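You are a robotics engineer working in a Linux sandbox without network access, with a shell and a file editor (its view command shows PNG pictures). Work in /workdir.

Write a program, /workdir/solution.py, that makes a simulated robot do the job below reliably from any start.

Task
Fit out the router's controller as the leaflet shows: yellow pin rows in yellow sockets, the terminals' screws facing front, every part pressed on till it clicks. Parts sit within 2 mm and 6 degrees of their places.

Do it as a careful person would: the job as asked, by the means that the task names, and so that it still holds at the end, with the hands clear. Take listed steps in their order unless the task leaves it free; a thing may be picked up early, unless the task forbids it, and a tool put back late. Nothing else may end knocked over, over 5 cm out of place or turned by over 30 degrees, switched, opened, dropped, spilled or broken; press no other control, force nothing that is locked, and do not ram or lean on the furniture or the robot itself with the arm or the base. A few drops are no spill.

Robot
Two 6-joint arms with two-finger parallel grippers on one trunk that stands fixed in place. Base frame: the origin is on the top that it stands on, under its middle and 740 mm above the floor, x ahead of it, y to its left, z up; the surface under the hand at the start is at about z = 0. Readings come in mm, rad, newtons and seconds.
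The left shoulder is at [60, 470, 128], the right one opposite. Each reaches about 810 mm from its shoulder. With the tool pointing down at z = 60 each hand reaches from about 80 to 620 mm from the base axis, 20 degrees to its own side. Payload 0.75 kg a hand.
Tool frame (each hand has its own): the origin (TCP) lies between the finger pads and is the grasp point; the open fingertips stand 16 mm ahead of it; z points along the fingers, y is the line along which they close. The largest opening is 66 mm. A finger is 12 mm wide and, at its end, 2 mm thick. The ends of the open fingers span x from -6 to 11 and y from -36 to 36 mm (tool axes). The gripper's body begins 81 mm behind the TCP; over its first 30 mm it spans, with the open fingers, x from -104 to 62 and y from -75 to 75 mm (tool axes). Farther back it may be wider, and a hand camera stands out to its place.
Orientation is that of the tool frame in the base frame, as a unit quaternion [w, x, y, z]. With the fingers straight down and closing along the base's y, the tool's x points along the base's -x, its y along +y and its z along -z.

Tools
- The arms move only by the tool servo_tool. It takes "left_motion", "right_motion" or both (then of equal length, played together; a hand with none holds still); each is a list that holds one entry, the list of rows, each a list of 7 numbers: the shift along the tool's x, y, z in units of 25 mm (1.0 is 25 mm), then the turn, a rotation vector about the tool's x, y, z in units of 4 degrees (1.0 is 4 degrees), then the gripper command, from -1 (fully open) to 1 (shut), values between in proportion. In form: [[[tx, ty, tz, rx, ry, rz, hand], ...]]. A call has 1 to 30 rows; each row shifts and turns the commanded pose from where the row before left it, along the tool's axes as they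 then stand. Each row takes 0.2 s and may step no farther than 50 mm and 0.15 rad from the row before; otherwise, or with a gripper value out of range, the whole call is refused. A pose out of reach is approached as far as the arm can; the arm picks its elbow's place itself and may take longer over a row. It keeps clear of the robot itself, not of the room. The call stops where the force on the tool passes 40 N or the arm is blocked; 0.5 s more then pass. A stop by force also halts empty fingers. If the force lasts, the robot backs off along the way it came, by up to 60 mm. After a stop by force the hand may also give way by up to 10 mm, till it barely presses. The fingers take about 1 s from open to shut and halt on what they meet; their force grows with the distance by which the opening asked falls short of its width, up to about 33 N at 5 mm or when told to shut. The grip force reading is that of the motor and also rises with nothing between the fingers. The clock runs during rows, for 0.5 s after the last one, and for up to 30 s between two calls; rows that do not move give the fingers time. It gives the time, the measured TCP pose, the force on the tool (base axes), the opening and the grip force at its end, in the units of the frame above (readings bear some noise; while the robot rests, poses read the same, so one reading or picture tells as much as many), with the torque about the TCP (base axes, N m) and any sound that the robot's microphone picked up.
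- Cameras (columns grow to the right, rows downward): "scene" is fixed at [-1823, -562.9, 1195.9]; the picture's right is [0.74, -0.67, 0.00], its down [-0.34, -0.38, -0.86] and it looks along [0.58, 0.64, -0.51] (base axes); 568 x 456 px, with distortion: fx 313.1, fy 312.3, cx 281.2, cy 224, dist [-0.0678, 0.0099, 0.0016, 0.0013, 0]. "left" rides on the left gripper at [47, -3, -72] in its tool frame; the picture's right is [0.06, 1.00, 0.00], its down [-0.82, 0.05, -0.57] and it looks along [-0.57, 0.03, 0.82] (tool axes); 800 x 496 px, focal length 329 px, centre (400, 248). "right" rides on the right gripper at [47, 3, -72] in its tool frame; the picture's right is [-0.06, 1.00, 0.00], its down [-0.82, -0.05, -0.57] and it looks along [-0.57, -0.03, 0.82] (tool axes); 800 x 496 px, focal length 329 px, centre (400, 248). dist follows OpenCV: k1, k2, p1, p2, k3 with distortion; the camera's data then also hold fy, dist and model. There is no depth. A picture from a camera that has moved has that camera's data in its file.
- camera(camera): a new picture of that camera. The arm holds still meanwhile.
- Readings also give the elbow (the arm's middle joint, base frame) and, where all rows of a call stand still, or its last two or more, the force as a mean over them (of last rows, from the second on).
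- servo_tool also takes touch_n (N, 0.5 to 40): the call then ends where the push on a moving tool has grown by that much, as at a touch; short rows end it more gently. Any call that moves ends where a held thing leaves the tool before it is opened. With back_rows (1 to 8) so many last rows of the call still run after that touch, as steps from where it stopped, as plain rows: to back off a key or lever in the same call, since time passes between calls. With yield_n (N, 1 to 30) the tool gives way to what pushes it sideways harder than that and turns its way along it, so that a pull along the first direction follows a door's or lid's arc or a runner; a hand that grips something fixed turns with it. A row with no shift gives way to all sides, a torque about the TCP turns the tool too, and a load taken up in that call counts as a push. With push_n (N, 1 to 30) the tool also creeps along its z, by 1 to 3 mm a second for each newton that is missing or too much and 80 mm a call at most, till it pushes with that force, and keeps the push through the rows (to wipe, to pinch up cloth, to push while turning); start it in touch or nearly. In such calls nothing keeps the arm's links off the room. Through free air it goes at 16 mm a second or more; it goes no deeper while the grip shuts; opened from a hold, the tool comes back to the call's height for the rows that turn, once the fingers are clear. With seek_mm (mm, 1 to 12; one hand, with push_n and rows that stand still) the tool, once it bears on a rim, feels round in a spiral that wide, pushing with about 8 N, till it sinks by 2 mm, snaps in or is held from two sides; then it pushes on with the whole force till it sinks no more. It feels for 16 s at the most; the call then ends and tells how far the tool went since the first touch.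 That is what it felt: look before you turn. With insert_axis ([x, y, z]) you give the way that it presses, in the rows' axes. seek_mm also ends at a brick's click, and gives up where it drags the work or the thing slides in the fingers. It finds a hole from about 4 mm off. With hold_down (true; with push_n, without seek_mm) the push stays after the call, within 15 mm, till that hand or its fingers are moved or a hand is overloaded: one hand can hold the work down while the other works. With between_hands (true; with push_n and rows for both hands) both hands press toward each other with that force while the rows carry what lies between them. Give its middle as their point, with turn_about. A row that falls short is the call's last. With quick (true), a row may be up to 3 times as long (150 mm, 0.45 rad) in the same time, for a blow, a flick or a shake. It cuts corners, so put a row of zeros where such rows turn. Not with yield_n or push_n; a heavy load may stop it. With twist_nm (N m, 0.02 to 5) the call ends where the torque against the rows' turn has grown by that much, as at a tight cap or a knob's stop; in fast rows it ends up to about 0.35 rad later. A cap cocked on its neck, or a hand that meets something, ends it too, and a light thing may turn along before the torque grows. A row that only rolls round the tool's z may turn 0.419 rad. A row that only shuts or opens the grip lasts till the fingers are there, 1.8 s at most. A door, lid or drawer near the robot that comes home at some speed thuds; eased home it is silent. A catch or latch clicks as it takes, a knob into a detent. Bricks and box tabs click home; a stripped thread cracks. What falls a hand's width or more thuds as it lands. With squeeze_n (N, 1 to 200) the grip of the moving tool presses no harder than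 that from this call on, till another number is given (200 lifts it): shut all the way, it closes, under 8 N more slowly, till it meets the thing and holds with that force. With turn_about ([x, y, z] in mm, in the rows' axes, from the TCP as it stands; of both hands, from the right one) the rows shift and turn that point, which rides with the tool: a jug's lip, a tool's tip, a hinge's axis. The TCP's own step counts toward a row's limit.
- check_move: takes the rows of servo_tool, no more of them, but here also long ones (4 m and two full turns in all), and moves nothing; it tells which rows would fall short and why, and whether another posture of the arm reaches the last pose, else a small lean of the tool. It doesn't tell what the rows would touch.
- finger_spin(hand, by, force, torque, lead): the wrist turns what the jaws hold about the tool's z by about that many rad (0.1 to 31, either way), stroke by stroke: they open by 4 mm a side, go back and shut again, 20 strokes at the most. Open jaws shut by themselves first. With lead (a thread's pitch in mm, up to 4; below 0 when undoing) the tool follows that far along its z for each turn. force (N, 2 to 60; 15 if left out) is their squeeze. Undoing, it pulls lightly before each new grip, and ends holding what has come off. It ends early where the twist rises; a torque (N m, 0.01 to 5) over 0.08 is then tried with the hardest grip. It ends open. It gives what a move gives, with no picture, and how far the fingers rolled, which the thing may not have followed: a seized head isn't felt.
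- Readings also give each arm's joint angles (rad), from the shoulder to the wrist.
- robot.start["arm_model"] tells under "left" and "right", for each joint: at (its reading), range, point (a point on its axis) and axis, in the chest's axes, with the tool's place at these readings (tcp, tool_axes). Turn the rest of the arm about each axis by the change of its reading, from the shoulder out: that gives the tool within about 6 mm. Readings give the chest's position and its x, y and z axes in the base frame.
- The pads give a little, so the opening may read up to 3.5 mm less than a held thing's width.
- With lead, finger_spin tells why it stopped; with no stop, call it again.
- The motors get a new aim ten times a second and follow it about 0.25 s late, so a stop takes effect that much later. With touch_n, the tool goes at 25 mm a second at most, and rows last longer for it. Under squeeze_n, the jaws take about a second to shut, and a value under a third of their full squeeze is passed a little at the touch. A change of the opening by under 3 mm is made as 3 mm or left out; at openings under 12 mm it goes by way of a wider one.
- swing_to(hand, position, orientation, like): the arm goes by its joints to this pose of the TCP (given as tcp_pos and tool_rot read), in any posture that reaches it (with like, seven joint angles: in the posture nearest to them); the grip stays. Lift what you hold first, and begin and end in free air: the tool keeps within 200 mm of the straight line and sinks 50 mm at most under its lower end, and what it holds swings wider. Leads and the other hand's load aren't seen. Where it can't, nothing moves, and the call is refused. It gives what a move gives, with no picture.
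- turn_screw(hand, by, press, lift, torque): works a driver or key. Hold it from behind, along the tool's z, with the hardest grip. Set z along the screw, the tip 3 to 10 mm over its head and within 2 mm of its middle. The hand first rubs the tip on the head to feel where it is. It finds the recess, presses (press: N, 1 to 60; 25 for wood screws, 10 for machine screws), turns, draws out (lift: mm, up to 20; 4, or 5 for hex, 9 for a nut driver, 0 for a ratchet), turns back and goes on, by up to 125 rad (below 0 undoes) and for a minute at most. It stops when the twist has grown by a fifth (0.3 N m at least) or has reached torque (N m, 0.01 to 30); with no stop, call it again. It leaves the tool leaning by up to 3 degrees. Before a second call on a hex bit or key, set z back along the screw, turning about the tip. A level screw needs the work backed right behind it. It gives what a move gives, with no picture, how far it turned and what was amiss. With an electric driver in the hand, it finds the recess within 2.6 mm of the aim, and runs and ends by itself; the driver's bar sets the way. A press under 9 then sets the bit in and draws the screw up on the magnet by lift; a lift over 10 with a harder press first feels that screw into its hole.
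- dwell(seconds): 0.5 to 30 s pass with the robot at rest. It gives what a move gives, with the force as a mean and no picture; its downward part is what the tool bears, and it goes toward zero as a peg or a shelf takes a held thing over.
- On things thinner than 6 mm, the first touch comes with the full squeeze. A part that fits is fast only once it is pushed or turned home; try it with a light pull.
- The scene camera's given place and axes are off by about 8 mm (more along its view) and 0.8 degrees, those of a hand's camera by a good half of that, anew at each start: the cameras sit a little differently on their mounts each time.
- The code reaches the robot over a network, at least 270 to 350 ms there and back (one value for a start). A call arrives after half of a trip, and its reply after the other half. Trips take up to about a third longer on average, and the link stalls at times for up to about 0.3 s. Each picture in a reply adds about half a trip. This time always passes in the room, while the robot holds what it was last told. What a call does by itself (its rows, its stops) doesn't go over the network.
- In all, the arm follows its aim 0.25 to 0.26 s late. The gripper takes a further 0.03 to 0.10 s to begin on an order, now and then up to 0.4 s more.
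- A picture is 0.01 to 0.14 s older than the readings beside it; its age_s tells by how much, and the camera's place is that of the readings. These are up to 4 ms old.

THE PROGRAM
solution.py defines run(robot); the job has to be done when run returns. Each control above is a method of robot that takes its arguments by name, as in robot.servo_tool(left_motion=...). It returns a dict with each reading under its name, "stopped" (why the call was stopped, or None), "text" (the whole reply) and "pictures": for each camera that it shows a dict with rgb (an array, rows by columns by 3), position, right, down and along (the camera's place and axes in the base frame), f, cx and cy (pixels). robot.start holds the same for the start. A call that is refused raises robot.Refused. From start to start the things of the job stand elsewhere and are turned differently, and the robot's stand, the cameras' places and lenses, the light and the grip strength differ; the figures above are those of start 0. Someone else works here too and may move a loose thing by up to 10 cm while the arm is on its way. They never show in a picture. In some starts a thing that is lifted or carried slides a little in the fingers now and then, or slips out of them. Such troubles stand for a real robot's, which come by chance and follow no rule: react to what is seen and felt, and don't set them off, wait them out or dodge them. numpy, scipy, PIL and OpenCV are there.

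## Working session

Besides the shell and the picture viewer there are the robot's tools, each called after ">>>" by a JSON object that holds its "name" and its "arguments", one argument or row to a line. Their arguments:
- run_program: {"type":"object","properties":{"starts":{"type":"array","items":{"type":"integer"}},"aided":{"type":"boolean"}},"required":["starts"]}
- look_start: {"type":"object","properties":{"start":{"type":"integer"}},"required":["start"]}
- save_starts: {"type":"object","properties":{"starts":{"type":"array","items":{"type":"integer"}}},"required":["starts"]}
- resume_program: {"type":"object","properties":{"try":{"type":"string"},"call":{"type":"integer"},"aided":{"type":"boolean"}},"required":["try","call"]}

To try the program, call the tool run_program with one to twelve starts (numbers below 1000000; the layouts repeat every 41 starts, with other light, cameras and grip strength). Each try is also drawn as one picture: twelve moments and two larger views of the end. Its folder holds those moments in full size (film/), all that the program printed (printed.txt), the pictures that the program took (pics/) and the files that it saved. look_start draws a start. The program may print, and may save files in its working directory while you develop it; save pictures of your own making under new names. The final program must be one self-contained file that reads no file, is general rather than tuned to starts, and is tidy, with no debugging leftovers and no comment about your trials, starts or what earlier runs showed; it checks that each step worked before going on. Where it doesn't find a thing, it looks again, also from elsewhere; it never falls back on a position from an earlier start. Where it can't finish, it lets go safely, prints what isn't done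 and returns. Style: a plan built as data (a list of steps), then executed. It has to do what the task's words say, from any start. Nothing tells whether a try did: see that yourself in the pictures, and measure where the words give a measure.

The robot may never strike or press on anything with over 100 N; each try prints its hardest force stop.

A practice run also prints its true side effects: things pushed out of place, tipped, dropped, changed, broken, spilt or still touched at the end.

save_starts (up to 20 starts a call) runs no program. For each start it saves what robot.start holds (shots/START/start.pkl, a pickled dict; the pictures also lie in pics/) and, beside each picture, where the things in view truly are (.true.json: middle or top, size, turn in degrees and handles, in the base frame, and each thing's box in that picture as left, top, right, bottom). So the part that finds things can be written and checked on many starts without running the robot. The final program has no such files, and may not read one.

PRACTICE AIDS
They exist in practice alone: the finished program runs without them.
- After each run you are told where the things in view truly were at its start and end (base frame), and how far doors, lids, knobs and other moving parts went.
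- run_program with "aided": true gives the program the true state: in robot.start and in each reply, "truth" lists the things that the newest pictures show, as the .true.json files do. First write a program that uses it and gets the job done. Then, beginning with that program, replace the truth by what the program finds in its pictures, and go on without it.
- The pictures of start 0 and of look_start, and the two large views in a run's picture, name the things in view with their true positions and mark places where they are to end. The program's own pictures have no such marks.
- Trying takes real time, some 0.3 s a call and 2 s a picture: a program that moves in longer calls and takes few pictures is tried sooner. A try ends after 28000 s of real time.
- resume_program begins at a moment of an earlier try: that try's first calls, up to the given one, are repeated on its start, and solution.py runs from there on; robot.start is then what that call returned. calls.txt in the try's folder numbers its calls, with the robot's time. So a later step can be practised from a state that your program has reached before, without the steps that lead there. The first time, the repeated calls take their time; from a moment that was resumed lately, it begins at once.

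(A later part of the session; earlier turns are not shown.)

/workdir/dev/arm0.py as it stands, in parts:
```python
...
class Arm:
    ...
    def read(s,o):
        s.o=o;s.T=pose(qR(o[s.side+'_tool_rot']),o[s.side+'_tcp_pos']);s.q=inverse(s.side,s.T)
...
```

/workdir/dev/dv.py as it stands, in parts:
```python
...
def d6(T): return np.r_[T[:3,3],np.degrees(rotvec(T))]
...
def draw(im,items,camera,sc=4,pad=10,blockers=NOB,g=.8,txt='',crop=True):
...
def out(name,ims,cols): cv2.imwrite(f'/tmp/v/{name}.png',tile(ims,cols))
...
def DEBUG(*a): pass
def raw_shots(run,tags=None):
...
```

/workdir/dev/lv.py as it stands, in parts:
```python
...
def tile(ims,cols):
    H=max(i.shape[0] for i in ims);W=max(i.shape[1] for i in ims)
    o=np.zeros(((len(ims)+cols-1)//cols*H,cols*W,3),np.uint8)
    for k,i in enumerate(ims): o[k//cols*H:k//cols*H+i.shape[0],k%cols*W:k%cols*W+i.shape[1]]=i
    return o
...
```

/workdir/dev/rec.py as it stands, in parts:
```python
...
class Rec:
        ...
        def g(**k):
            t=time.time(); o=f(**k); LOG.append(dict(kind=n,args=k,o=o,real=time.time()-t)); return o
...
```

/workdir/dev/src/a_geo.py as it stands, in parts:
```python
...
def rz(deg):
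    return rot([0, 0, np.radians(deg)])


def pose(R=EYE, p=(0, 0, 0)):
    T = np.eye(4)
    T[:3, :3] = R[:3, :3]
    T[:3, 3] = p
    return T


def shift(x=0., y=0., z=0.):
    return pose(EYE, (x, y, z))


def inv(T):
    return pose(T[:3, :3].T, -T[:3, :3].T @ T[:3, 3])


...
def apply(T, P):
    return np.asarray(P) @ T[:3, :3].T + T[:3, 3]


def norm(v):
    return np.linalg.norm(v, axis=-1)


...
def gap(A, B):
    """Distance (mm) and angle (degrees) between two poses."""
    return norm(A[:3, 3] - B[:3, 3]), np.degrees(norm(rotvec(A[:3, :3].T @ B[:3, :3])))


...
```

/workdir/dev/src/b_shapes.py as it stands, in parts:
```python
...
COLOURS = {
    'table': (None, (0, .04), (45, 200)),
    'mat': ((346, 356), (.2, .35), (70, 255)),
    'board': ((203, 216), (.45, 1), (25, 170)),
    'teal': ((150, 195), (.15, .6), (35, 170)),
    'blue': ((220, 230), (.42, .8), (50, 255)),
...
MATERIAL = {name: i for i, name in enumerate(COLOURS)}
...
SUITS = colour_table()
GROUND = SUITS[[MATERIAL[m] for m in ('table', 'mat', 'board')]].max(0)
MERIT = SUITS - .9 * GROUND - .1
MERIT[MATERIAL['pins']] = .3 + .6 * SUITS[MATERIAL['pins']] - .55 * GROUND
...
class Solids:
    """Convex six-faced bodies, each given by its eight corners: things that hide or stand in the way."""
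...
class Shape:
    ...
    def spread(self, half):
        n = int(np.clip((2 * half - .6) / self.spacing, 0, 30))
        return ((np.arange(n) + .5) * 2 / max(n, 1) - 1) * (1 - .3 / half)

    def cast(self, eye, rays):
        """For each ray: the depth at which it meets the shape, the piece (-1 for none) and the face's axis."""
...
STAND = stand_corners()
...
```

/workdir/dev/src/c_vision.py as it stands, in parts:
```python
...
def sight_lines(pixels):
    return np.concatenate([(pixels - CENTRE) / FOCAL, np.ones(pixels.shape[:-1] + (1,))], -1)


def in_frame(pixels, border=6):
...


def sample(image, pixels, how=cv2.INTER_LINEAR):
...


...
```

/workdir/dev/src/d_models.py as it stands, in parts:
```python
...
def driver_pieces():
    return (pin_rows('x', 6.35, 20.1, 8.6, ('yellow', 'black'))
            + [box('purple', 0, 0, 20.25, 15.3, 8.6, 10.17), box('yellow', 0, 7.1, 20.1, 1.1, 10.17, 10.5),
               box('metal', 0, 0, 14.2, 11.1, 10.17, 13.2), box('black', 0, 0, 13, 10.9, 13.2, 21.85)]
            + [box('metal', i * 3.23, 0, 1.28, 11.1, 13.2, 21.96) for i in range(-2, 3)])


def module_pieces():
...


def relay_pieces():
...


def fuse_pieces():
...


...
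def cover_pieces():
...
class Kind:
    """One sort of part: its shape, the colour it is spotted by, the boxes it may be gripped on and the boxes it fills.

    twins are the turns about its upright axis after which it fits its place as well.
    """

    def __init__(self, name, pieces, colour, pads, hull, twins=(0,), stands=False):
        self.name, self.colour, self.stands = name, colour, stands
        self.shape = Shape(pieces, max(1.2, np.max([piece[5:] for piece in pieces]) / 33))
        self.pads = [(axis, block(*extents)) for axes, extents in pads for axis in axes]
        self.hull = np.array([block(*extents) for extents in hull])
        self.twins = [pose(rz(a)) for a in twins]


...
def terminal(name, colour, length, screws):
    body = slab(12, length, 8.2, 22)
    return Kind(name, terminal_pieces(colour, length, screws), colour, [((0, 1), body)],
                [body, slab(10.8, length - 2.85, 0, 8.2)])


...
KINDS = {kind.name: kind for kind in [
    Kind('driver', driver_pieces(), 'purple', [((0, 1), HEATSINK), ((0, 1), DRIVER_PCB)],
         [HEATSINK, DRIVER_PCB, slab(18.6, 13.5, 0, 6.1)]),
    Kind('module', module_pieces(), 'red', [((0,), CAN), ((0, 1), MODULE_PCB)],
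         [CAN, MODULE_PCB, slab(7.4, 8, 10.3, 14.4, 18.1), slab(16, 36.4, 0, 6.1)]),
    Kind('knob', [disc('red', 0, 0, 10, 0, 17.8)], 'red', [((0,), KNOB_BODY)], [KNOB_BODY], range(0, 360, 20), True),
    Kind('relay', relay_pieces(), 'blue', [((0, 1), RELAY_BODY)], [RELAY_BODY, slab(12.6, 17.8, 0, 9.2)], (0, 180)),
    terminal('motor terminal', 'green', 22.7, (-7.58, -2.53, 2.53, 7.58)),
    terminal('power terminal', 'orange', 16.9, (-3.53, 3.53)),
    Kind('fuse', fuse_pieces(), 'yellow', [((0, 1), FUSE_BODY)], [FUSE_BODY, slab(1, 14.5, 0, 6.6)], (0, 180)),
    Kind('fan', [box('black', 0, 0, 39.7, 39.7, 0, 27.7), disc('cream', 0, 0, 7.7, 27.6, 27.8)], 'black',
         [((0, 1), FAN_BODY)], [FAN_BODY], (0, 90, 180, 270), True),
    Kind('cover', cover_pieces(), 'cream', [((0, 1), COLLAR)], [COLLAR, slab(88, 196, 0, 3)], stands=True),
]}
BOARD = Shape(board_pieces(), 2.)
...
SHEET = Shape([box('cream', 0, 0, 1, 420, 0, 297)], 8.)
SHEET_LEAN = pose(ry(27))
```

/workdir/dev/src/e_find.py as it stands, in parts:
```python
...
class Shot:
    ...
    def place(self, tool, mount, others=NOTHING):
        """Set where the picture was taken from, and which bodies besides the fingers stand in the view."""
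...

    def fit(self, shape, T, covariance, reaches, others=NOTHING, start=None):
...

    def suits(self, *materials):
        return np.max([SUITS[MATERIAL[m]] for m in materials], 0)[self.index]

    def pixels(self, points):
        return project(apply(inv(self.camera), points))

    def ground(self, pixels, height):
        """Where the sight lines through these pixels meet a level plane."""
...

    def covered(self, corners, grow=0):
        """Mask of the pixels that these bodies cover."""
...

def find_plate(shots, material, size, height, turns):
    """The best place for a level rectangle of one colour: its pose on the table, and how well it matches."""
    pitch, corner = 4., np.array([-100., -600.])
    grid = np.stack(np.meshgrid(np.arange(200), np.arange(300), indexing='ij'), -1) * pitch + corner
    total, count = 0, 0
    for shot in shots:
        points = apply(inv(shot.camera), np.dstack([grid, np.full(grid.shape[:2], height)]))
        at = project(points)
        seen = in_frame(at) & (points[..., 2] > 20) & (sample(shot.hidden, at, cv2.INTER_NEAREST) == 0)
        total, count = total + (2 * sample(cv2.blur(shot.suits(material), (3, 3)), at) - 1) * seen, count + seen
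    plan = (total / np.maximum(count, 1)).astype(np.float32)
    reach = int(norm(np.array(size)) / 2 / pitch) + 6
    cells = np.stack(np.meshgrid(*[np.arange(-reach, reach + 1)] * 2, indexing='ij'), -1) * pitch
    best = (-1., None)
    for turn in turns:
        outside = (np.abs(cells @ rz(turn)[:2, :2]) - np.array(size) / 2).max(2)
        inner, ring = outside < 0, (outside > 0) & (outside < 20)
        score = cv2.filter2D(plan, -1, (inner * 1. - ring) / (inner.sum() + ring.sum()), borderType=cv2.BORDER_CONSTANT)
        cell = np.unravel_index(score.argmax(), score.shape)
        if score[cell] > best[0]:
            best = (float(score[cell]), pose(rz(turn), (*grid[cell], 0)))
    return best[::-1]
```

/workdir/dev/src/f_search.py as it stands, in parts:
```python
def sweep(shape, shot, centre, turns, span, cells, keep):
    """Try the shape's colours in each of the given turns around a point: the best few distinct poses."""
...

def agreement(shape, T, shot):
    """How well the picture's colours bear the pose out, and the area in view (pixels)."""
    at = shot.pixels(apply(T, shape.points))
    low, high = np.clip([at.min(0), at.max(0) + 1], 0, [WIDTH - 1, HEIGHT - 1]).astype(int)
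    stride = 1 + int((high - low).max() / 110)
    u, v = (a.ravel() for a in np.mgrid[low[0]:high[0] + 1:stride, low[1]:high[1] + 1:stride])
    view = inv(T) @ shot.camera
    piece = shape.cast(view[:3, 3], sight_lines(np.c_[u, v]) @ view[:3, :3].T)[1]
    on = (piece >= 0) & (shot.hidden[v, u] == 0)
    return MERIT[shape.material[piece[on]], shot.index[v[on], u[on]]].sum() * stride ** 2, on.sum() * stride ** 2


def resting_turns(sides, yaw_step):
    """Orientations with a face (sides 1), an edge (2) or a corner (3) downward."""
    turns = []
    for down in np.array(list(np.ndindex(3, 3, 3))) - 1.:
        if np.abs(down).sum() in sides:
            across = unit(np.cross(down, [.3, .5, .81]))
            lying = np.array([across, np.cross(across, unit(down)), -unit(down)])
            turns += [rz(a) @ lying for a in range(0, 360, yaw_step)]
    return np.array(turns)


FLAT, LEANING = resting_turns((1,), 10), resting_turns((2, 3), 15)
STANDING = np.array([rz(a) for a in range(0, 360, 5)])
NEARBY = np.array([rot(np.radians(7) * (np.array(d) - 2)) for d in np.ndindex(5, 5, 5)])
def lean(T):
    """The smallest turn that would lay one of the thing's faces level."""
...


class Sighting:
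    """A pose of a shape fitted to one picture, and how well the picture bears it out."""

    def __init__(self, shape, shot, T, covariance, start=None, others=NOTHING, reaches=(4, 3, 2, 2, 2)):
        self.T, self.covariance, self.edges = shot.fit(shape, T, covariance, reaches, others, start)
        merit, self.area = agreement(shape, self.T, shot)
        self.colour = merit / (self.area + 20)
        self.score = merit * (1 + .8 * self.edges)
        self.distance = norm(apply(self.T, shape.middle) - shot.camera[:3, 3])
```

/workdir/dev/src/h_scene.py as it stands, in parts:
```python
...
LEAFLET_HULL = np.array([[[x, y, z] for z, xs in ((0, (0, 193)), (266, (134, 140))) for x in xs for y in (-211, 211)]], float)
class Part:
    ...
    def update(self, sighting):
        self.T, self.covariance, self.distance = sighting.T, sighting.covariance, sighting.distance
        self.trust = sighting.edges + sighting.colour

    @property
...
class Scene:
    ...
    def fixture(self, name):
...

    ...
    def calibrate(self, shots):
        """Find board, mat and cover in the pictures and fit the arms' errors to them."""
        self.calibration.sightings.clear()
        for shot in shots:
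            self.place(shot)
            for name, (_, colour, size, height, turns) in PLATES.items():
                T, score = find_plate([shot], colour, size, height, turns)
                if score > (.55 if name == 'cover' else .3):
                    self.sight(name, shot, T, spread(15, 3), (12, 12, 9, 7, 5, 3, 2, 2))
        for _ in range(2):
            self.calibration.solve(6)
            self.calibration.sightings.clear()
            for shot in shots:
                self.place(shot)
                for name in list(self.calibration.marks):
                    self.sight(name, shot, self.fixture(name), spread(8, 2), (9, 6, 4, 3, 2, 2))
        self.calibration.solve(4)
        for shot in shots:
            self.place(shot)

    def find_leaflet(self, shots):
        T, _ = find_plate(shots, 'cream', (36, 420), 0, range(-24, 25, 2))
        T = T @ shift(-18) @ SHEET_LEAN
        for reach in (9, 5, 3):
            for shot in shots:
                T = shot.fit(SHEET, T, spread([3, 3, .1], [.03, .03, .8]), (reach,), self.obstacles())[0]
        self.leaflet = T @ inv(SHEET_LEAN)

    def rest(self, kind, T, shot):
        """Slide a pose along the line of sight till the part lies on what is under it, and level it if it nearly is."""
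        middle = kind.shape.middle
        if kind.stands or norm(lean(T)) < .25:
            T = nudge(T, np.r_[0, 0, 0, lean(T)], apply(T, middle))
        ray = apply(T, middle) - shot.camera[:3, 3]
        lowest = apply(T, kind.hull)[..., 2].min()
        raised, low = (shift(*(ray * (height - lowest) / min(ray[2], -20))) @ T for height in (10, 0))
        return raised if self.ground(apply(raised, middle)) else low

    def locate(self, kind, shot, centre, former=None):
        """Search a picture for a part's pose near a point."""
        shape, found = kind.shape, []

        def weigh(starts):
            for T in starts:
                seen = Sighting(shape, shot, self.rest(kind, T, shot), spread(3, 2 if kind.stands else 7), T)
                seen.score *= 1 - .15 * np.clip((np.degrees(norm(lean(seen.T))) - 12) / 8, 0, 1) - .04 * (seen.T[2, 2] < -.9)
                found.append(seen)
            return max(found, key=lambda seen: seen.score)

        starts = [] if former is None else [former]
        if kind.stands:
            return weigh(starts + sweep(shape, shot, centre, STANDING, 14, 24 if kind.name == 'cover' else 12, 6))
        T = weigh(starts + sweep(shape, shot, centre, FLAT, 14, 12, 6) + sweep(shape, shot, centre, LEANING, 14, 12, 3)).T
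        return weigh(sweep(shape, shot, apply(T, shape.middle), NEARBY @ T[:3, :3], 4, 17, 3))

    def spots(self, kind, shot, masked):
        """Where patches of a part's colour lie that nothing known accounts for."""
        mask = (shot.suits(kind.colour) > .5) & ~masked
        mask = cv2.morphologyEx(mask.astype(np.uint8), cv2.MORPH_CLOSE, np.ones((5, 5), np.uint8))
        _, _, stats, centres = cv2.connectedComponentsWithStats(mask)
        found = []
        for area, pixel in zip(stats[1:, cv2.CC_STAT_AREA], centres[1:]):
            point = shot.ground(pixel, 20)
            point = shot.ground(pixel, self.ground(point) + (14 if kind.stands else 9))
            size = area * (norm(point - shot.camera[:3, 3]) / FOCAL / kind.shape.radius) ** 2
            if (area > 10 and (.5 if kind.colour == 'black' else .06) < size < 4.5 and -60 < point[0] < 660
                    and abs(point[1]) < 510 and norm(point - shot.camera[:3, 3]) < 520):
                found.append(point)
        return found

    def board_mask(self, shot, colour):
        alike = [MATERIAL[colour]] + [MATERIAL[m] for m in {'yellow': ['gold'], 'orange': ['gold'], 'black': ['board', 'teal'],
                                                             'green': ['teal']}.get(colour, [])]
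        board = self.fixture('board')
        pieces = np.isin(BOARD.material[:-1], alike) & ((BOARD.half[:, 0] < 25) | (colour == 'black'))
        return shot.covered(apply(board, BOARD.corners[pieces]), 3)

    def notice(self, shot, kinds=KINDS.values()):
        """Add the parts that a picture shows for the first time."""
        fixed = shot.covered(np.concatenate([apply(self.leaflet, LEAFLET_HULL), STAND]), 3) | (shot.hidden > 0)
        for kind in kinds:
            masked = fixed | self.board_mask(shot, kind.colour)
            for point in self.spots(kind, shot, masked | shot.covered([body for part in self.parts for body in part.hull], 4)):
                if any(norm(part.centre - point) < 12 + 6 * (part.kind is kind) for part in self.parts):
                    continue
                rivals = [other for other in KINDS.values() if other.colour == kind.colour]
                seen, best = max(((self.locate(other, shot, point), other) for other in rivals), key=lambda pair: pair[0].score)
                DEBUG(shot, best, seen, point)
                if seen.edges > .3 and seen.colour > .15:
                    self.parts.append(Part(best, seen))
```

```bash
cd /workdir/dev; python3 - <<'E'
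p='src/b_shapes.py';s=open(p).read()
s=s.replace("'table': (None, (0, .04), (45, 200))","'table': (None, (0, .04), (64, 200))")
s=s.replace("""MERIT = SUITS""","""PLAIN = [MATERIAL[m] for m in COLOURS if m not in ('metal', 'pins', 'screw', 'hole')]
LIKELIEST = np.where(SUITS[PLAIN].max(0) > .6, np.array(PLAIN)[SUITS[PLAIN].argmax(0)], -1)
MERIT = SUITS""")
open(p,'w').write(s)

p='src/f_search.py';s=open(p).read()
a=s.index("def agreement");b=s.index("def resting_turns")
s=s[:a]+'''def painted(shape, T, shot, pixels):
    """The material that the shape shows at these pixels, -1 beside it."""
    view = inv(T) @ shot.camera
    return shape.material[shape.cast(view[:3, 3], sight_lines(pixels) @ view[:3, :3].T)[1]]


def patch(shape, T, shot):
    """Pixels around the shape, the colour of each (-1 where it is out of sight) and the area that each stands for."""
    at = np.clip(shot.pixels(apply(T, shape.points)), -400, 1200)
    low, high = at.min(0).astype(int), at.max(0).astype(int) + 2
    stride = 1 + int((high - low).max() / 110)
    pixels = np.mgrid[low[0]:high[0]:stride, low[1]:high[1]:stride].reshape(2, -1).T
    u, v = np.clip(pixels, 0, [WIDTH - 1, HEIGHT - 1]).T
    return pixels, np.where(in_frame(pixels, 0) & (shot.hidden[v, u] == 0), shot.index[v, u], -1), stride ** 2


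def agreement(shape, T, shot):
    """How well the picture's colours bear the pose out, the area in view (pixels), and its share of the whole."""
    pixels, colours, area = patch(shape, T, shot)
    material = painted(shape, T, shot, pixels)
    on = (material >= 0) & (colours >= 0)
    return MERIT[material[on], colours[on]].sum() * area, on.sum() * area, on.sum() / max((material >= 0).sum(), 1)


'''+s[b:]
s=s.replace("merit, self.area = agreement(shape, self.T, shot)","merit, self.area, self.share = agreement(shape, self.T, shot)")
open(p,'w').write(s)

p='src/e_find.py';s=open(p).read()
s=s.replace("def find_plate(shots, material, size, height, turns):","def find_plate(shots, material, size, height, turns, before=700.):")
s=s.replace("        cell = np.unravel_index(score.argmax(), score.shape)","        score[grid[..., 0] > before] = -.5\n        cell = np.unravel_index(score.argmax(), score.shape)")
open(p,'w').write(s)

p='src/d_models.py';s=open(p).read()
s=s.replace('''    """One sort of part: its shape, the colour it is spotted by, the boxes it may be gripped on and the boxes it fills.

    twins are the turns about its upright axis after which it fits its place as well.
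    """

    def __init__(self, name, pieces, colour, pads, hull, twins=(0,), stands=False):
        self.name, self.colour, self.stands = name, colour, stands
''','''    """One sort of part: its shape, the boxes it may be gripped on and the boxes it fills.

    It is spotted by a patch of its colours of at least the given area (mm2); vivid is how well its colours
    stand out at best. twins are the turns about its upright axis after which it fits its place as well.
    """

    def __init__(self, name, pieces, colours, area, vivid, pads, hull, twins=(0,), stands=False):
        self.name, self.colours, self.area, self.vivid, self.stands = name, colours, area, vivid, stands
''')
s=s.replace("screws), colour, [((0, 1), body)],","screws), (colour,), 70, .7, [((0, 1), body)],")
drv=s[s.index("    Kind('driver'"):s.index("    Kind('module'")];s=s.replace(drv,'')
s=s.replace("    Kind('fan'",drv.replace("'purple', ","('purple', 'yellow', 'gold'), 25, .3, ")+"    Kind('fan'")
s=s.replace("module_pieces(), 'red', ","module_pieces(), ('red',), 60, .4, ").replace("17.8)], 'red', ","17.8)], ('red',), 100, .7, ").replace("relay_pieces(), 'blue', ","relay_pieces(), ('blue',), 90, .6, ")
s=s.replace("fuse_pieces(), 'yellow', ","fuse_pieces(), ('yellow',), 90, .6, ").replace("27.8)], 'black',","27.8)], ('black',), 500, .4,").replace("cover_pieces(), 'cream', ","cover_pieces(), ('cream',), 3000, .45, ")
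open(p,'w').write(s)

p='src/h_scene.py';s=open(p).read()
s=s.replace("        self.trust = sighting.edges + sighting.colour\n","        self.trust = sighting.edges * min(sighting.colour / self.kind.vivid, 1) * min(.4 + .75 * sighting.share, 1)\n")
a=s.index("    def find_leaflet");b=s.index("    def rest(")
s=s[:a]+'''    def find_leaflet(self, shots):
        """The leaflet's foot looks like the wall's, so nearer lines are tried too and its whole outline decides."""
        found, before = [], 700.
        for _ in range(3):
            T = find_plate(shots, 'cream', (36, 420), 0, range(-24, 25, 2), before)[0] @ shift(-18) @ SHEET_LEAN
            before = T[0, 3] - 40
            for reach in (9, 6, 4, 3):
                met = 0.
                for shot in shots:
                    T, _, edges = shot.fit(SHEET, T, spread([3, 3, .1], [.03, .03, .8]), (reach,))
                    met += edges
            found.append((met, T @ inv(SHEET_LEAN)))
        self.leaflet = max(found, key=lambda pair: pair[0])[1]

'''+s[b:]
a=s.index("    def spots(")
s=s[:a]+'''    def spots(self, kind, shot, masked):
        """Where patches of a part's colours lie that nothing known accounts for."""
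        mask = np.isin(LIKELIEST[shot.index], [MATERIAL[colour] for colour in kind.colours]) & ~masked
        count, labels = cv2.connectedComponents(cv2.dilate(mask.astype(np.uint8), np.ones((5, 5), np.uint8)))
        rows, columns = np.nonzero(mask)
        areas, us, vs = (np.bincount(labels[mask], weights, count) for weights in (None, columns, rows))
        found = []
        for i in np.flatnonzero(areas > 12):
            pixel = np.array([us[i], vs[i]]) / areas[i]
            point = shot.ground(pixel, self.ground(shot.ground(pixel, 20)) + (14 if kind.stands else 9))
            far = norm(point - shot.camera[:3, 3])
            size = areas[i] * (far / FOCAL) ** 2
            if kind.area < size < 5 * kind.shape.radius ** 2 and -40 < point[0] < 660 and abs(point[1]) < 500 and far < 520:
                found.append(point)
        return found

    def board_mask(self, shot, kind):
        """The pixels where the board itself has a part's colours."""
        alike = {'black': list(COLOURS), 'green': ['teal'], 'red': ['orange']}.get(kind.colours[0], [])
        alike += ['gold', 'yellow', 'orange'] * bool({'yellow', 'orange'} & set(kind.colours)) + list(kind.colours)
        pieces = np.isin(BOARD.material[:-1], [MATERIAL[m] for m in alike])
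        pieces &= (BOARD.half[:, 0] < 25) | (kind.colours[0] == 'black')
        return shot.covered(apply(self.fixture('board'), BOARD.corners[pieces]), 4)

    def notice(self, shot):
        """Add the parts that a picture shows for the first time, or better than before."""
        fixed = shot.covered(np.concatenate([apply(self.leaflet, LEAFLET_HULL), STAND]), 3) | (shot.hidden > 0)
        for kind in KINDS.values():
            known = [body for part in self.parts if part.trust > .65 for body in part.hull]
            for point in self.spots(kind, shot, fixed | self.board_mask(shot, kind) | shot.covered(known, 4)):
                part = Part(kind, self.locate(kind, shot, point))
                DEBUG(shot, part)
                rivals = [other for other in self.parts if norm(other.centre - part.centre) < 13 + 7 * (other.kind is kind)]
                if part.trust > max([.15] + [other.trust for other in rivals]):
                    self.parts = [other for other in self.parts if other not in rivals] + [part]
'''
open(p,'w').write(s)
E
cat > t22.py <<'E'
from dv import *
import dv
LOGD=[];dv.DEBUG=lambda shot,p:LOGD.append((shot.i,p))
for s in map(int,sys.argv[1:]):
    sc,S,truth=raw_shots(f'007_start{s}',['survey']);t0=time.time();sc.calibrate(S);t1=time.time();sc.find_leaflet(S);t2=time.time()
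    lt=[t for t in truth if 'leaflet' in t['name']][0];print(s,len(sc.calibration.sightings),'leaflet',(apply(sc.leaflet,[96.5,0,133])-lt['centre']).round(),round(d6(sc.leaflet)[5]-lt['yaw']-90,1),'times',round(t1-t0,1),round(t2-t1,1),end=' ')
    LOGD.clear()
    for sh in S: sc.notice(sh)
    print('notice',round(time.time()-t2,1),len(LOGD));g=[];f=[]
    for p in sc.parts:
        c=p.centre;t=min(truth,key=lambda t:norm(c-t['centre']));e=c-t['centre']
        if norm(e)<20 and p.kind.name in t['name']: g.append(f"{p.kind.name[:3]} {p.trust:.2f} {norm(e):.0f}mm {t['tilt']}/{np.degrees(np.arccos(p.T[2,2])):.0f}")
        else: f.append(f"{p.kind.name[:3]} {p.trust:.2f} {c.round()}")
    print('  ',' | '.join(g));print('   false',f)
    print('   missing',[t['name'] for t in truth if 'leaf' not in t['name'] and not any(norm(p.centre-t['centre'])<20 and p.kind.name in t['name'] for p in sc.parts)])
E
export OMP_NUM_THREADS=1 OPENBLAS_NUM_THREADS=1; python3 t22.py 0 2 3 > /tmp/o0 2>&1 & python3 t22.py 4 5 6 > /tmp/o1 2>&1; wait; cat /tmp/o0 /tmp/o1 | cut -c1-600
```

```text
0 11 leaflet [253. 351.  -0.] 12.6 times 7.9 0.6 notice 112.1 144
   mot 0.90 4mm 90/93 | fus 0.94 7mm 87/89 | dri 0.83 5mm 180/180 | mod 0.84 5mm 0/4 | rel 0.72 4mm 90/88 | mot 0.93 3mm 90/93 | pow 0.59 6mm 113/89 | dri 0.58 8mm 100/99 | dri 0.41 3mm 100/87 | cov 0.96 10mm 0/0 | kno 0.93 7mm 0/1 | fan 0.80 10mm 0/3 | mot 0.66 4mm 0/128
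   false ['mod 0.26 [451. -52.  23.]', 'dri 0.35 [459.  -1.   6.]', 'dri 0.28 [459. -75.  13.]', 'mod 0.24 [494. -74.   8.]', 'mod 0.28 [472. -64.  23.]', 'dri 0.31 [485. -92.   6.]', 'dri 0.44 [470. -18.  11.]', 'mod 0.25 [ 612. -270.   10.]', 'mod 0.45 [ 497. -311.   22.]', 'mod 0.20 [475. -82.   9.]', 'mod 0.44 [455.  36.  13.]', 'mod 0.23 [443.  15.  22.]', 'kno 0.32 [ 503. -314.    9.]', 'rel 0.49 [ 612. -193.   15.]', 'fus 0.38 [ 622. -284.    2.]', 'dri 0.23 [ 618. -296.   15.]', 'dri 0.23 [ 602. -178.    9.]', 'dri 0.39 [586.  12.  10.]', 'dri 0.51 [ 574. -321.   10.]', 'dri 0.26 [ 566
   missing []
2 14 leaflet [-5. -2.  0.] 0.4 times 8.3 0.6 notice 22.7 33
   dri 0.75 7mm 100/95 | mot 0.70 5mm 0/87 | mot 0.78 5mm 0/171 | dri 0.68 5mm 100/94 | mod 0.91 6mm 0/1 | mot 0.67 4mm 0/87 | fus 0.93 7mm 87/87 | dri 0.77 5mm 180/179 | rel 0.69 7mm 90/87 | kno 0.92 8mm 0/2 | fan 0.96 7mm 0/0 | pow 0.88 7mm 90/91 | cov 0.99 7mm 0/0
   false ['mod 0.20 [315.  16.  11.]', 'dri 0.32 [ 250. -140.   20.]']
   missing []
3 15 leaflet [ 7.  1. -0.] 0.7 times 8.5 0.7 notice 29.7 43
   rel 0.91 3mm 90/91 | dri 0.72 3mm 180/179 | mod 0.86 5mm 0/4 | mot 0.81 4mm 0/178 | mot 0.76 3mm 0/87 | mot 0.84 3mm 0/96 | fus 0.95 3mm 87/81 | pow 0.75 6mm 0/177 | dri 0.75 3mm 180/179 | fan 0.92 11mm 0/1 | kno 0.93 4mm 0/3 | dri 0.79 3mm 180/179 | cov 0.98 5mm 0/0
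   false ['mod 0.52 [ 319. -370.   22.]', 'mod 0.16 [323. 109.  15.]', 'dri 0.46 [258. -40.  21.]', 'dri 0.17 [253. -16.  20.]']
   missing []
4 12 leaflet [4. 2. 0.] 0.8 times 8.7 0.6 notice 29.2 41
   mot 0.70 3mm 0/87 | mot 0.74 4mm 0/87 | dri 0.65 1mm 180/179 | mod 0.76 4mm 0/4 | rel 0.93 6mm 90/1 | mot 0.59 1mm 0/176 | pow 0.77 5mm 90/90 | dri 0.82 3mm 180/178 | kno 0.80 5mm 0/1 | fus 0.95 3mm 87/90 | dri 0.84 3mm 180/178 | fan 0.68 6mm 0/1 | cov 0.97 3mm 0/0
   false ['cov 0.24 [ 107. -184.   10.]', 'dri 0.19 [263. -97.  22.]']
   missing []
5 13 leaflet [11.  7. -0.] -0.2 times 10.5 0.6 notice 33.2 44
   mot 0.72 7mm 0/88 | mot 0.71 5mm 0/87 | rel 0.93 12mm 90/1 | dri 0.71 7mm 180/177 | mot 0.69 8mm 0/173 | pow 0.83 7mm 99/102 | dri 0.79 7mm 180/178 | dri 0.59 9mm 100/113 | mod 0.82 10mm 0/6 | kno 0.93 10mm 0/3 | fan 0.94 8mm 0/1 | fus 0.94 8mm 87/88 | cov 0.90 9mm 0/0
   false ['kno 0.16 [451. -93.   9.]', 'dri 0.27 [427. -85.  12.]', 'mod 0.46 [ 463. -384.   22.]', 'mod 0.20 [381.  12.  15.]']
   missing []
6 13 leaflet [9. 3. 0.] 0.7 times 9.9 0.6 notice 31.7 45
   mod 0.92 5mm 36/39 | dri 0.74 5mm 180/179 | dri 0.74 5mm 180/166 | rel 0.86 6mm 90/91 | mot 0.60 9mm 0/177 | mot 0.68 8mm 0/94 | mot 0.78 7mm 0/87 | pow 0.92 7mm 90/93 | fan 0.85 13mm 0/2 | fus 0.95 7mm 87/85 | dri 0.81 7mm 100/95 | kno 0.93 5mm 0/2 | cov 0.97 7mm 0/0
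   false ['dri 0.26 [312. -27.  22.]', 'mod 0.31 [309. 173.   8.]']
   missing []
```

```bash
cd /workdir/dev; cat > t23.py <<'E'
from dv import *
from t17 import crop
NM={'stepper driver':'driver','processor module':'module','speed knob':'knob'}
ims=[]
for s in map(int,sys.argv[2:]):
    sc,S,truth=raw_shots(f'007_start{s}',['survey','part']);sc.calibrate([x for x in S if x.e['tag']=='survey']);r={}
    if s==0:
        before=700
        for _ in range(3):
            T,score=find_plate([x for x in S if x.e['tag']=='survey'],'cream',(36,420),0,range(-24,25,2),before);print(d6(T),score);before=T[0,3]-58
    for sh in S:
        if sh.e['tag']!='part': continue
        sc.place(sh);t=sh.e['thing'];k=KINDS[NM.get(t['name'],t['name'])];pts=sc.spots(k,sh,(sh.hidden>0)|sc.board_mask(sh,k));c=min(pts+[np.array(t['centre'])+[0,0,99]],key=lambda p:norm(p-t['centre']))
        if norm(c-t['centre'])>25: print('no spot',s,sh.i,k.name);continue
        p=Part(k,sc.locate(k,sh,c));tilt=np.degrees(np.arccos(p.T[2,2]));r.setdefault(k.name[:5],[]).append(f"{p.trust:.2f}/{abs(tilt-t['tilt']):.0f}")
        if abs(tilt-t['tilt'])>8 or p.trust<.6: ims.append(cv2.resize(draw(sh.image,[(k.shape,p.T)],sh.camera,None,txt=f"{s}:{sh.i} {t['tilt']}/{tilt:.0f} q{p.trust:.2f}"),(220,220),interpolation=cv2.INTER_AREA))
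    print(s,' | '.join(k+' '+' '.join(v) for k,v in r.items()))
if ims: out('g'+sys.argv[1],ims,6)
E
export OMP_NUM_THREADS=1 OPENBLAS_NUM_THREADS=1; python3 t23.py 0 0 2 3 > /tmp/o0 2>&1 & python3 t23.py 1 4 5 6 > /tmp/o1 2>&1; wait; cat /tmp/o0 /tmp/o1 | cut -c1-600; python3 -c "
import cv2,numpy as np
from lv import tile
cv2.imwrite('/tmp/v/g.png',tile([cv2.imread(f'/tmp/v/g{i}.png') for i in (0,1)],1))"
```

```text
[668. 228.   0.   0.   0.   2.] 0.3626301884651184
[ 248. -188.    0.    0.    0.   16.] 0.3231518864631653
[ 188. -192.    0.    0.    0.   18.] 0.30762720108032227
no spot 0 140 cover
0 modul 0.86/1 0.90/1 | drive 0.52/1 0.84/1 0.92/0 0.90/0 0.82/1 0.86/0 | motor 0.85/1 0.83/0 0.72/1 0.81/1 0.84/1 0.84/5 | relay 0.75/0 0.81/1 | power 0.90/1 0.38/32 | fan 0.76/0 0.73/1 | cover 0.36/4 | knob 0.69/2 0.72/2 | fuse 0.86/0 0.94/2
no spot 2 121 cover
2 drive 0.89/1 0.93/1 0.69/3 0.75/3 0.92/1 0.88/1 | motor 0.88/1 0.86/0 0.92/1 0.87/0 0.89/0 0.93/1 | modul 0.91/0 0.86/1 | knob 0.87/4 0.61/3 | cover 0.50/3 | fan 0.73/1 0.89/1 | relay 0.90/0 0.90/1
no spot 3 142 cover
3 fuse 0.81/0 0.93/0 | relay 0.95/1 0.94/1 | drive 0.80/0 0.83/1 0.86/0 0.88/1 0.68/1 | modul 0.65/0 0.90/2 | motor 0.90/1 0.81/1 0.91/0 0.95/1 0.89/0 0.86/0 | power 0.85/1 0.90/1 | knob 0.79/3 0.76/3 | cover 0.47/1 | fan 0.83/1 0.74/0
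no spot 4 140 cover
4 modul 0.92/2 0.81/6 | drive 0.77/1 0.66/2 0.77/3 0.83/0 0.78/1 0.79/3 | relay 0.87/0 0.82/0 | motor 0.85/1 0.79/6 0.83/1 0.74/0 0.84/1 0.72/1 | knob 0.63/3 0.61/3 | fan 0.65/2 0.94/1 | fuse 0.90/0 0.94/1 | cover 0.44/4 | power 0.92/1 0.88/0
5 motor 0.80/1 0.93/1 0.88/1 0.96/1 0.86/0 0.91/1 | drive 0.92/0 0.88/1 0.76/0 0.42/2 0.51/42 0.71/1 | power 0.89/2 0.92/1 | cover 0.34/1 0.36/5 | knob 0.75/3 0.73/4 | fuse 0.91/1 0.75/1 | fan 0.88/1 0.84/1 | modul 0.85/1 0.77/1 | relay 0.91/0 0.80/0
no spot 6 137 cover
6 drive 0.72/2 0.51/11 0.85/0 0.87/2 | motor 0.82/1 0.81/1 0.91/1 0.84/1 0.89/1 0.86/1 | modul 0.73/2 0.33/47 | relay 0.83/1 0.77/0 | fuse 0.78/3 0.91/2 | power 0.84/0 0.92/1 | fan 0.88/0 0.85/0 | cover 0.44/2
```

View /tmp/v/g.png

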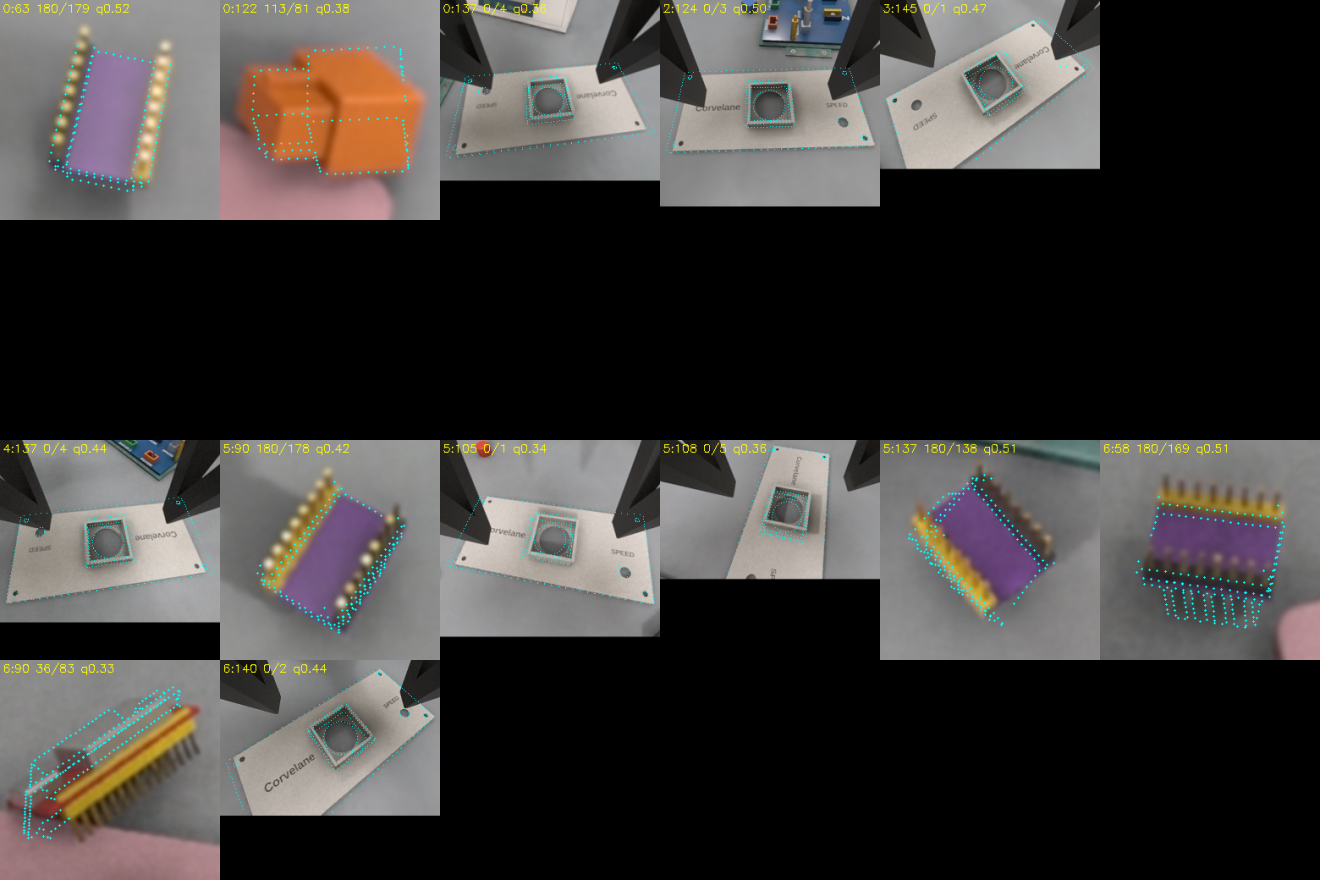

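```bash
cd /workdir/dev; cat > t24.py <<'E'
from dv import *
ims=[]
for s in (0,2,5):
    sc,S,truth=raw_shots(f'007_start{s}',['survey']);sc.calibrate(S);lt=[t for t in truth if 'leaflet' in t['name']][0]
    T=pose(rz(lt['yaw']+90),(*lt['centre'][:2],0))@shift(-96.5)@SHEET_LEAN
    P=apply(T,np.array([[[0,y,z] for y in range(-200,200,4)] for z in (5,7,15,20)],float));W=np.array([[[740,y,z] for y in range(-400,400,4)] for z in (25,30,40,50)],float)
    for nm,Q in (('paper',P),('wall',W)):
        c=np.concatenate([sample(sh.image,sh.pixels(Q))[in_frame(sh.pixels(Q))&(sample(sh.hidden,sh.pixels(Q),0)==0)] for sh in S]);h=cv2.cvtColor(c[None],cv2.COLOR_RGB2HSV)[0];q=np.percentile(h,[10,25,50,75,90],axis=0).T
        print(s,nm,q[0].round(),q[1],q[2].round())
    if s==0:
        for sh in (S[1],S[4],S[6],S[9]): ims.append(draw(sh.image,[(SHEET,T)],sh.camera,.7,crop=False,blockers=Solids(sh.bodies)))
out('a',ims,2)
E
python3 t24.py
```

```text
0 paper [ 21.  23.  24.  29. 219.] [0.01 0.02 0.08 0.09 0.1 ] [ 97. 114. 157. 183. 196.]
0 wall [ 22.  24.  30. 136. 208.] [0.07 0.09 0.12 0.14 0.22] [114. 125. 141. 169. 208.]
2 paper [ 24.  25.  28.  95. 205.] [0.07 0.08 0.09 0.1  0.36] [ 66.  90. 179. 193. 200.]
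2 wall [ 24.  28.  32.  34. 106.] [0.07 0.09 0.1  0.11 0.13] [119. 131. 142. 155. 212.]
5 paper [ 17.  20.  29.  45. 269.] [0.01 0.03 0.07 0.09 0.09] [ 90.  97. 129. 188. 202.]
5 wall [19. 22. 32. 35. 38.] [0.08 0.08 0.12 0.13 0.15] [ 80.  98. 133. 203. 216.]
```

View /tmp/v/a.png

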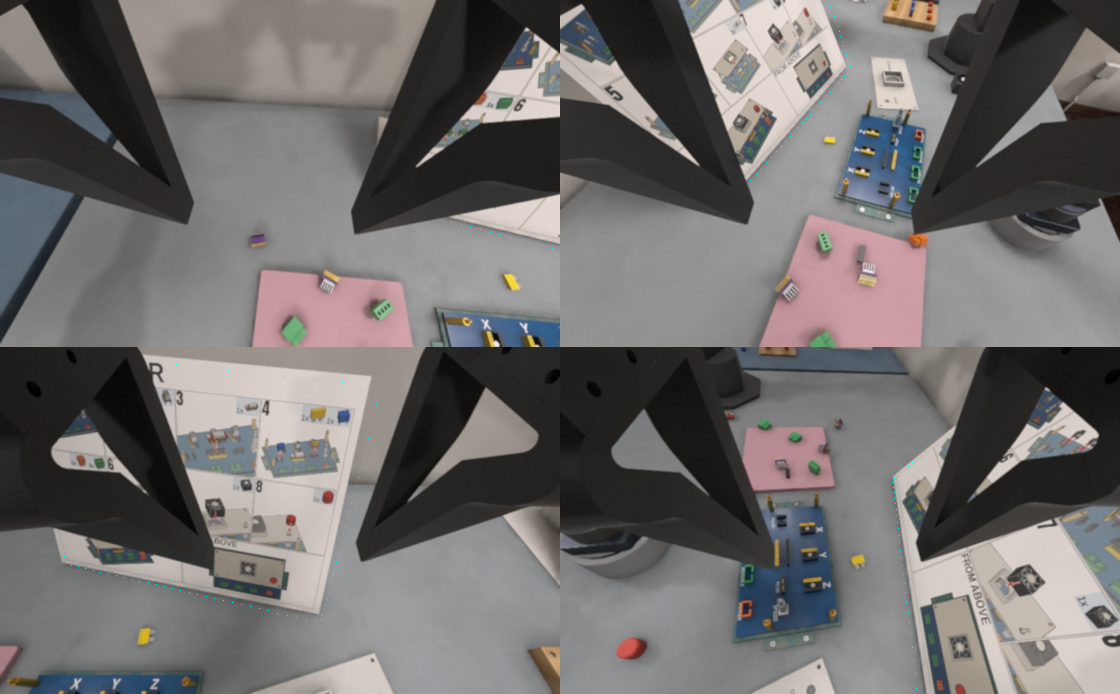

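```bash
cd /workdir/dev; python3 - <<'E'
p='src/e_find.py';s=open(p).read()
s=s.replace("def find_plate(shots, material, size,","def find_plate(shots, suits, size,").replace("cv2.blur(shot.suits(material), (3, 3))","cv2.blur(suits[shot.index], (3, 3))")
a=s.index("    def suits(");b=s.index("    def pixels(");s=s[:a]+s[b:]
open(p,'w').write(s)
p='src/h_scene.py';s=open(p).read()
s=s.replace("find_plate([shot], colour, size","find_plate([shot], SUITS[MATERIAL[colour]], size")
a=s.index("    def find_leaflet");b=s.index("    def rest(")
s=s[:a]+'''    def find_leaflet(self, shots):
        """The leaflet's foot looks like the wall's, so nearer lines are tried too and the sheet's outline decides."""
        paper = np.maximum(SUITS[MATERIAL['cream']], 1 - GROUND)
        found, before = [], 700.
        for _ in range(3):
            T, score = find_plate(shots, paper, (36, 420), 0, range(-24, 25, 2), before)
            T = T @ shift(-18) @ SHEET_LEAN
            before = T[0, 3] - 40
            for reach in (9, 6, 4):
                for shot in shots:
                    T = shot.fit(SHEET, T, spread([3, 3, .1], [.03, .03, .8]), (reach,))[0]
            edges = [shot.fit(SHEET, T, spread(4, 1), (8, 5, 3, 2))[2] for shot in shots]
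            print(d6(T)[:2],round(score,2),np.sort(edges)[-3:])
            found.append((score * np.mean(np.sort(edges)[-3:]), T @ inv(SHEET_LEAN)))
        self.leaflet = max(found, key=lambda pair: pair[0])[1]

'''+s[b:]
a=s.index("    def locate(");b=s.index("    def spots(")
s=s[:a]+'''    def locate(self, kind, shot, centre, former=None, effort=1):
        """Search a picture for a part's pose near a point; with more effort, also around the runners-up."""
        shape, found = kind.shape, []

        def weigh(starts):
            for T in starts:
                seen = Sighting(kind, shot, self.rest(kind, T, shot), spread(3, 2 if kind.stands else 7), T)
                seen.score *= 1 - .15 * np.clip((np.degrees(norm(lean(seen.T))) - 12) / 8, 0, 1) - .04 * (seen.T[2, 2] < -.9)
                found.append(seen)
            return max(found, key=lambda seen: seen.score)

        starts = [] if former is None else [former]
        if kind.stands:
            best = weigh(starts + sweep(shape, shot, centre, STANDING, 16, 24 if kind.name == 'cover' else 12, 5))
            return weigh([best.T, best.T @ pose(rz(180))])
        best = weigh(starts + sweep(shape, shot, centre, FLAT, 14, 12, 6) + sweep(shape, shot, centre, LEANING, 14, 12, 1 + 2 * effort))
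        tried = []
        for _ in range(effort):
            fresh = [seen for seen in found if all(gap(seen.T, T)[1] > 12 for T in tried)]
            if not fresh or (tried and best.trust > .7):
                break
            tried.append(max(fresh, key=lambda seen: seen.score).T)
            best = weigh(sweep(shape, shot, apply(tried[-1], shape.middle), NEARBY @ tried[-1][:3, :3], 4, 17, 3))
        return best

'''+s[b:]
s=s.replace("        self.trust = sighting.edges * min(sighting.colour / self.kind.vivid, 1) * min(.4 + .75 * sighting.share, 1)\n","        self.trust = sighting.trust\n")
s=s.replace("if kind.area < size < 5 * kind","if kind.area < size < 5 * kind")
open(p,'w').write(s)
p='src/f_search.py';s=open(p).read()
a=s.index("class Sighting")
s=s[:a]+'''class Sighting:
    """A part's pose fitted to one picture, and how well the picture bears it out."""

    def __init__(self, kind, shot, T, covariance, start=None, others=NOTHING):
        shape = kind.shape
        self.distance = norm(apply(T, shape.middle) - shot.camera[:3, 3])
        first = int(np.clip(shape.radius * FOCAL / self.distance / 11, 4, 14))
        self.T, self.covariance, edges = shot.fit(shape, T, covariance, (*range(first, 2, -2), 3, 2, 2, 2), others, start)
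        merit, area, self.share = agreement(shape, self.T, shot)
        self.score = merit * (1 + .8 * edges)
        self.trust = edges * np.clip(merit / (area + 20) / kind.vivid, 0, 1) * min(.4 + .75 * self.share, 1)
'''
open(p,'w').write(s)
E
cat > t24.py <<'E'
from dv import *
for s in (0,2,3,4,5,6):
    sc,S,truth=raw_shots(f'007_start{s}',['survey']);sc.calibrate(S);lt=[t for t in truth if 'leaflet' in t['name']][0];print(s,lt['centre']);sc.find_leaflet(S)
E
python3 t24.py; sed -i '/print(d6(T)\[:2\]/d' src/h_scene.py
sed -i 's/p=Part(k,sc.locate(k,sh,c))/p=Part(k,sc.locate(k,sh,c,effort=4))/; s/if s==0:/if 0:/; s/if norm(c-t\[.centre.\])>25: print.*/if norm(c-t["centre"])>25: c=np.array(t["centre"])/' t23.py
export OMP_NUM_THREADS=1 OPENBLAS_NUM_THREADS=1; python3 t23.py 0 0 2 3 > /tmp/o0 2>&1 & python3 t23.py 1 4 5 6 > /tmp/o1 2>&1; wait; cat /tmp/o0 /tmp/o1 | tr ' |' '\n\n' | awk -F/ '/^[a-z]/{k=$0} /\//{n++; if($1<0.62||$2>7) printf "%s %s; ",k,$0} END{print n}'
```

```text
0 [488.0, -112.0, 133.0]
[ 186.63 -236.37] 0.36 [0.06 0.23 0.45]
[131.8  89. ] 0.25 [0.05 0.11 0.12]
[  62.21 -320.26] 0.2 [0.03 0.05 0.12]
2 [560.0, -71.0, 133.0]
[458.53 -77.05] 0.34 [0.88 0.9  0.92]
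[ 102.08 -146.99] 0.26 [0.05 0.06 0.12]
[ 39.13 -12.87] 0.19 [0.04 0.05 0.07]
3 [528.0, 5.0, 133.0]
[438.83   3.43] 0.32 [0.9  0.91 0.92]
[ 204.15 -100.78] 0.29 [0.28 0.42 0.47]
[ 97.81 391.28] 0.21 [0.   0.   0.05]
4 [559.0, -33.0, 133.0]
[466.08 -22.61] 0.36 [0.87 0.88 0.92]
[ 218.64 -152.79] 0.26 [0.1  0.11 0.17]
[156.75 338.73] 0.21 [0.04 0.06 0.06]
5 [600.0, -98.0, 133.0]
[513.82 -88.7 ] 0.34 [0.86 0.88 0.89]
[270.8    7.86] 0.32 [0.19 0.26 0.29]
[ -89.81 -226.5 ] 0.29 [0.   0.02 0.05]
6 [584.0, 30.0, 133.0]
[497.33  39.07] 0.35 [0.84 0.85 0.95]
[270.45 166.21] 0.32 [0.22 0.31 0.39]
[-90.18 234.99] 0.29 [0.   0.07 0.08]
drive 0.52/1; knob 0.61/2; knob 0.61/3; drive 0.42/2; drive 0.51/11; 147
```

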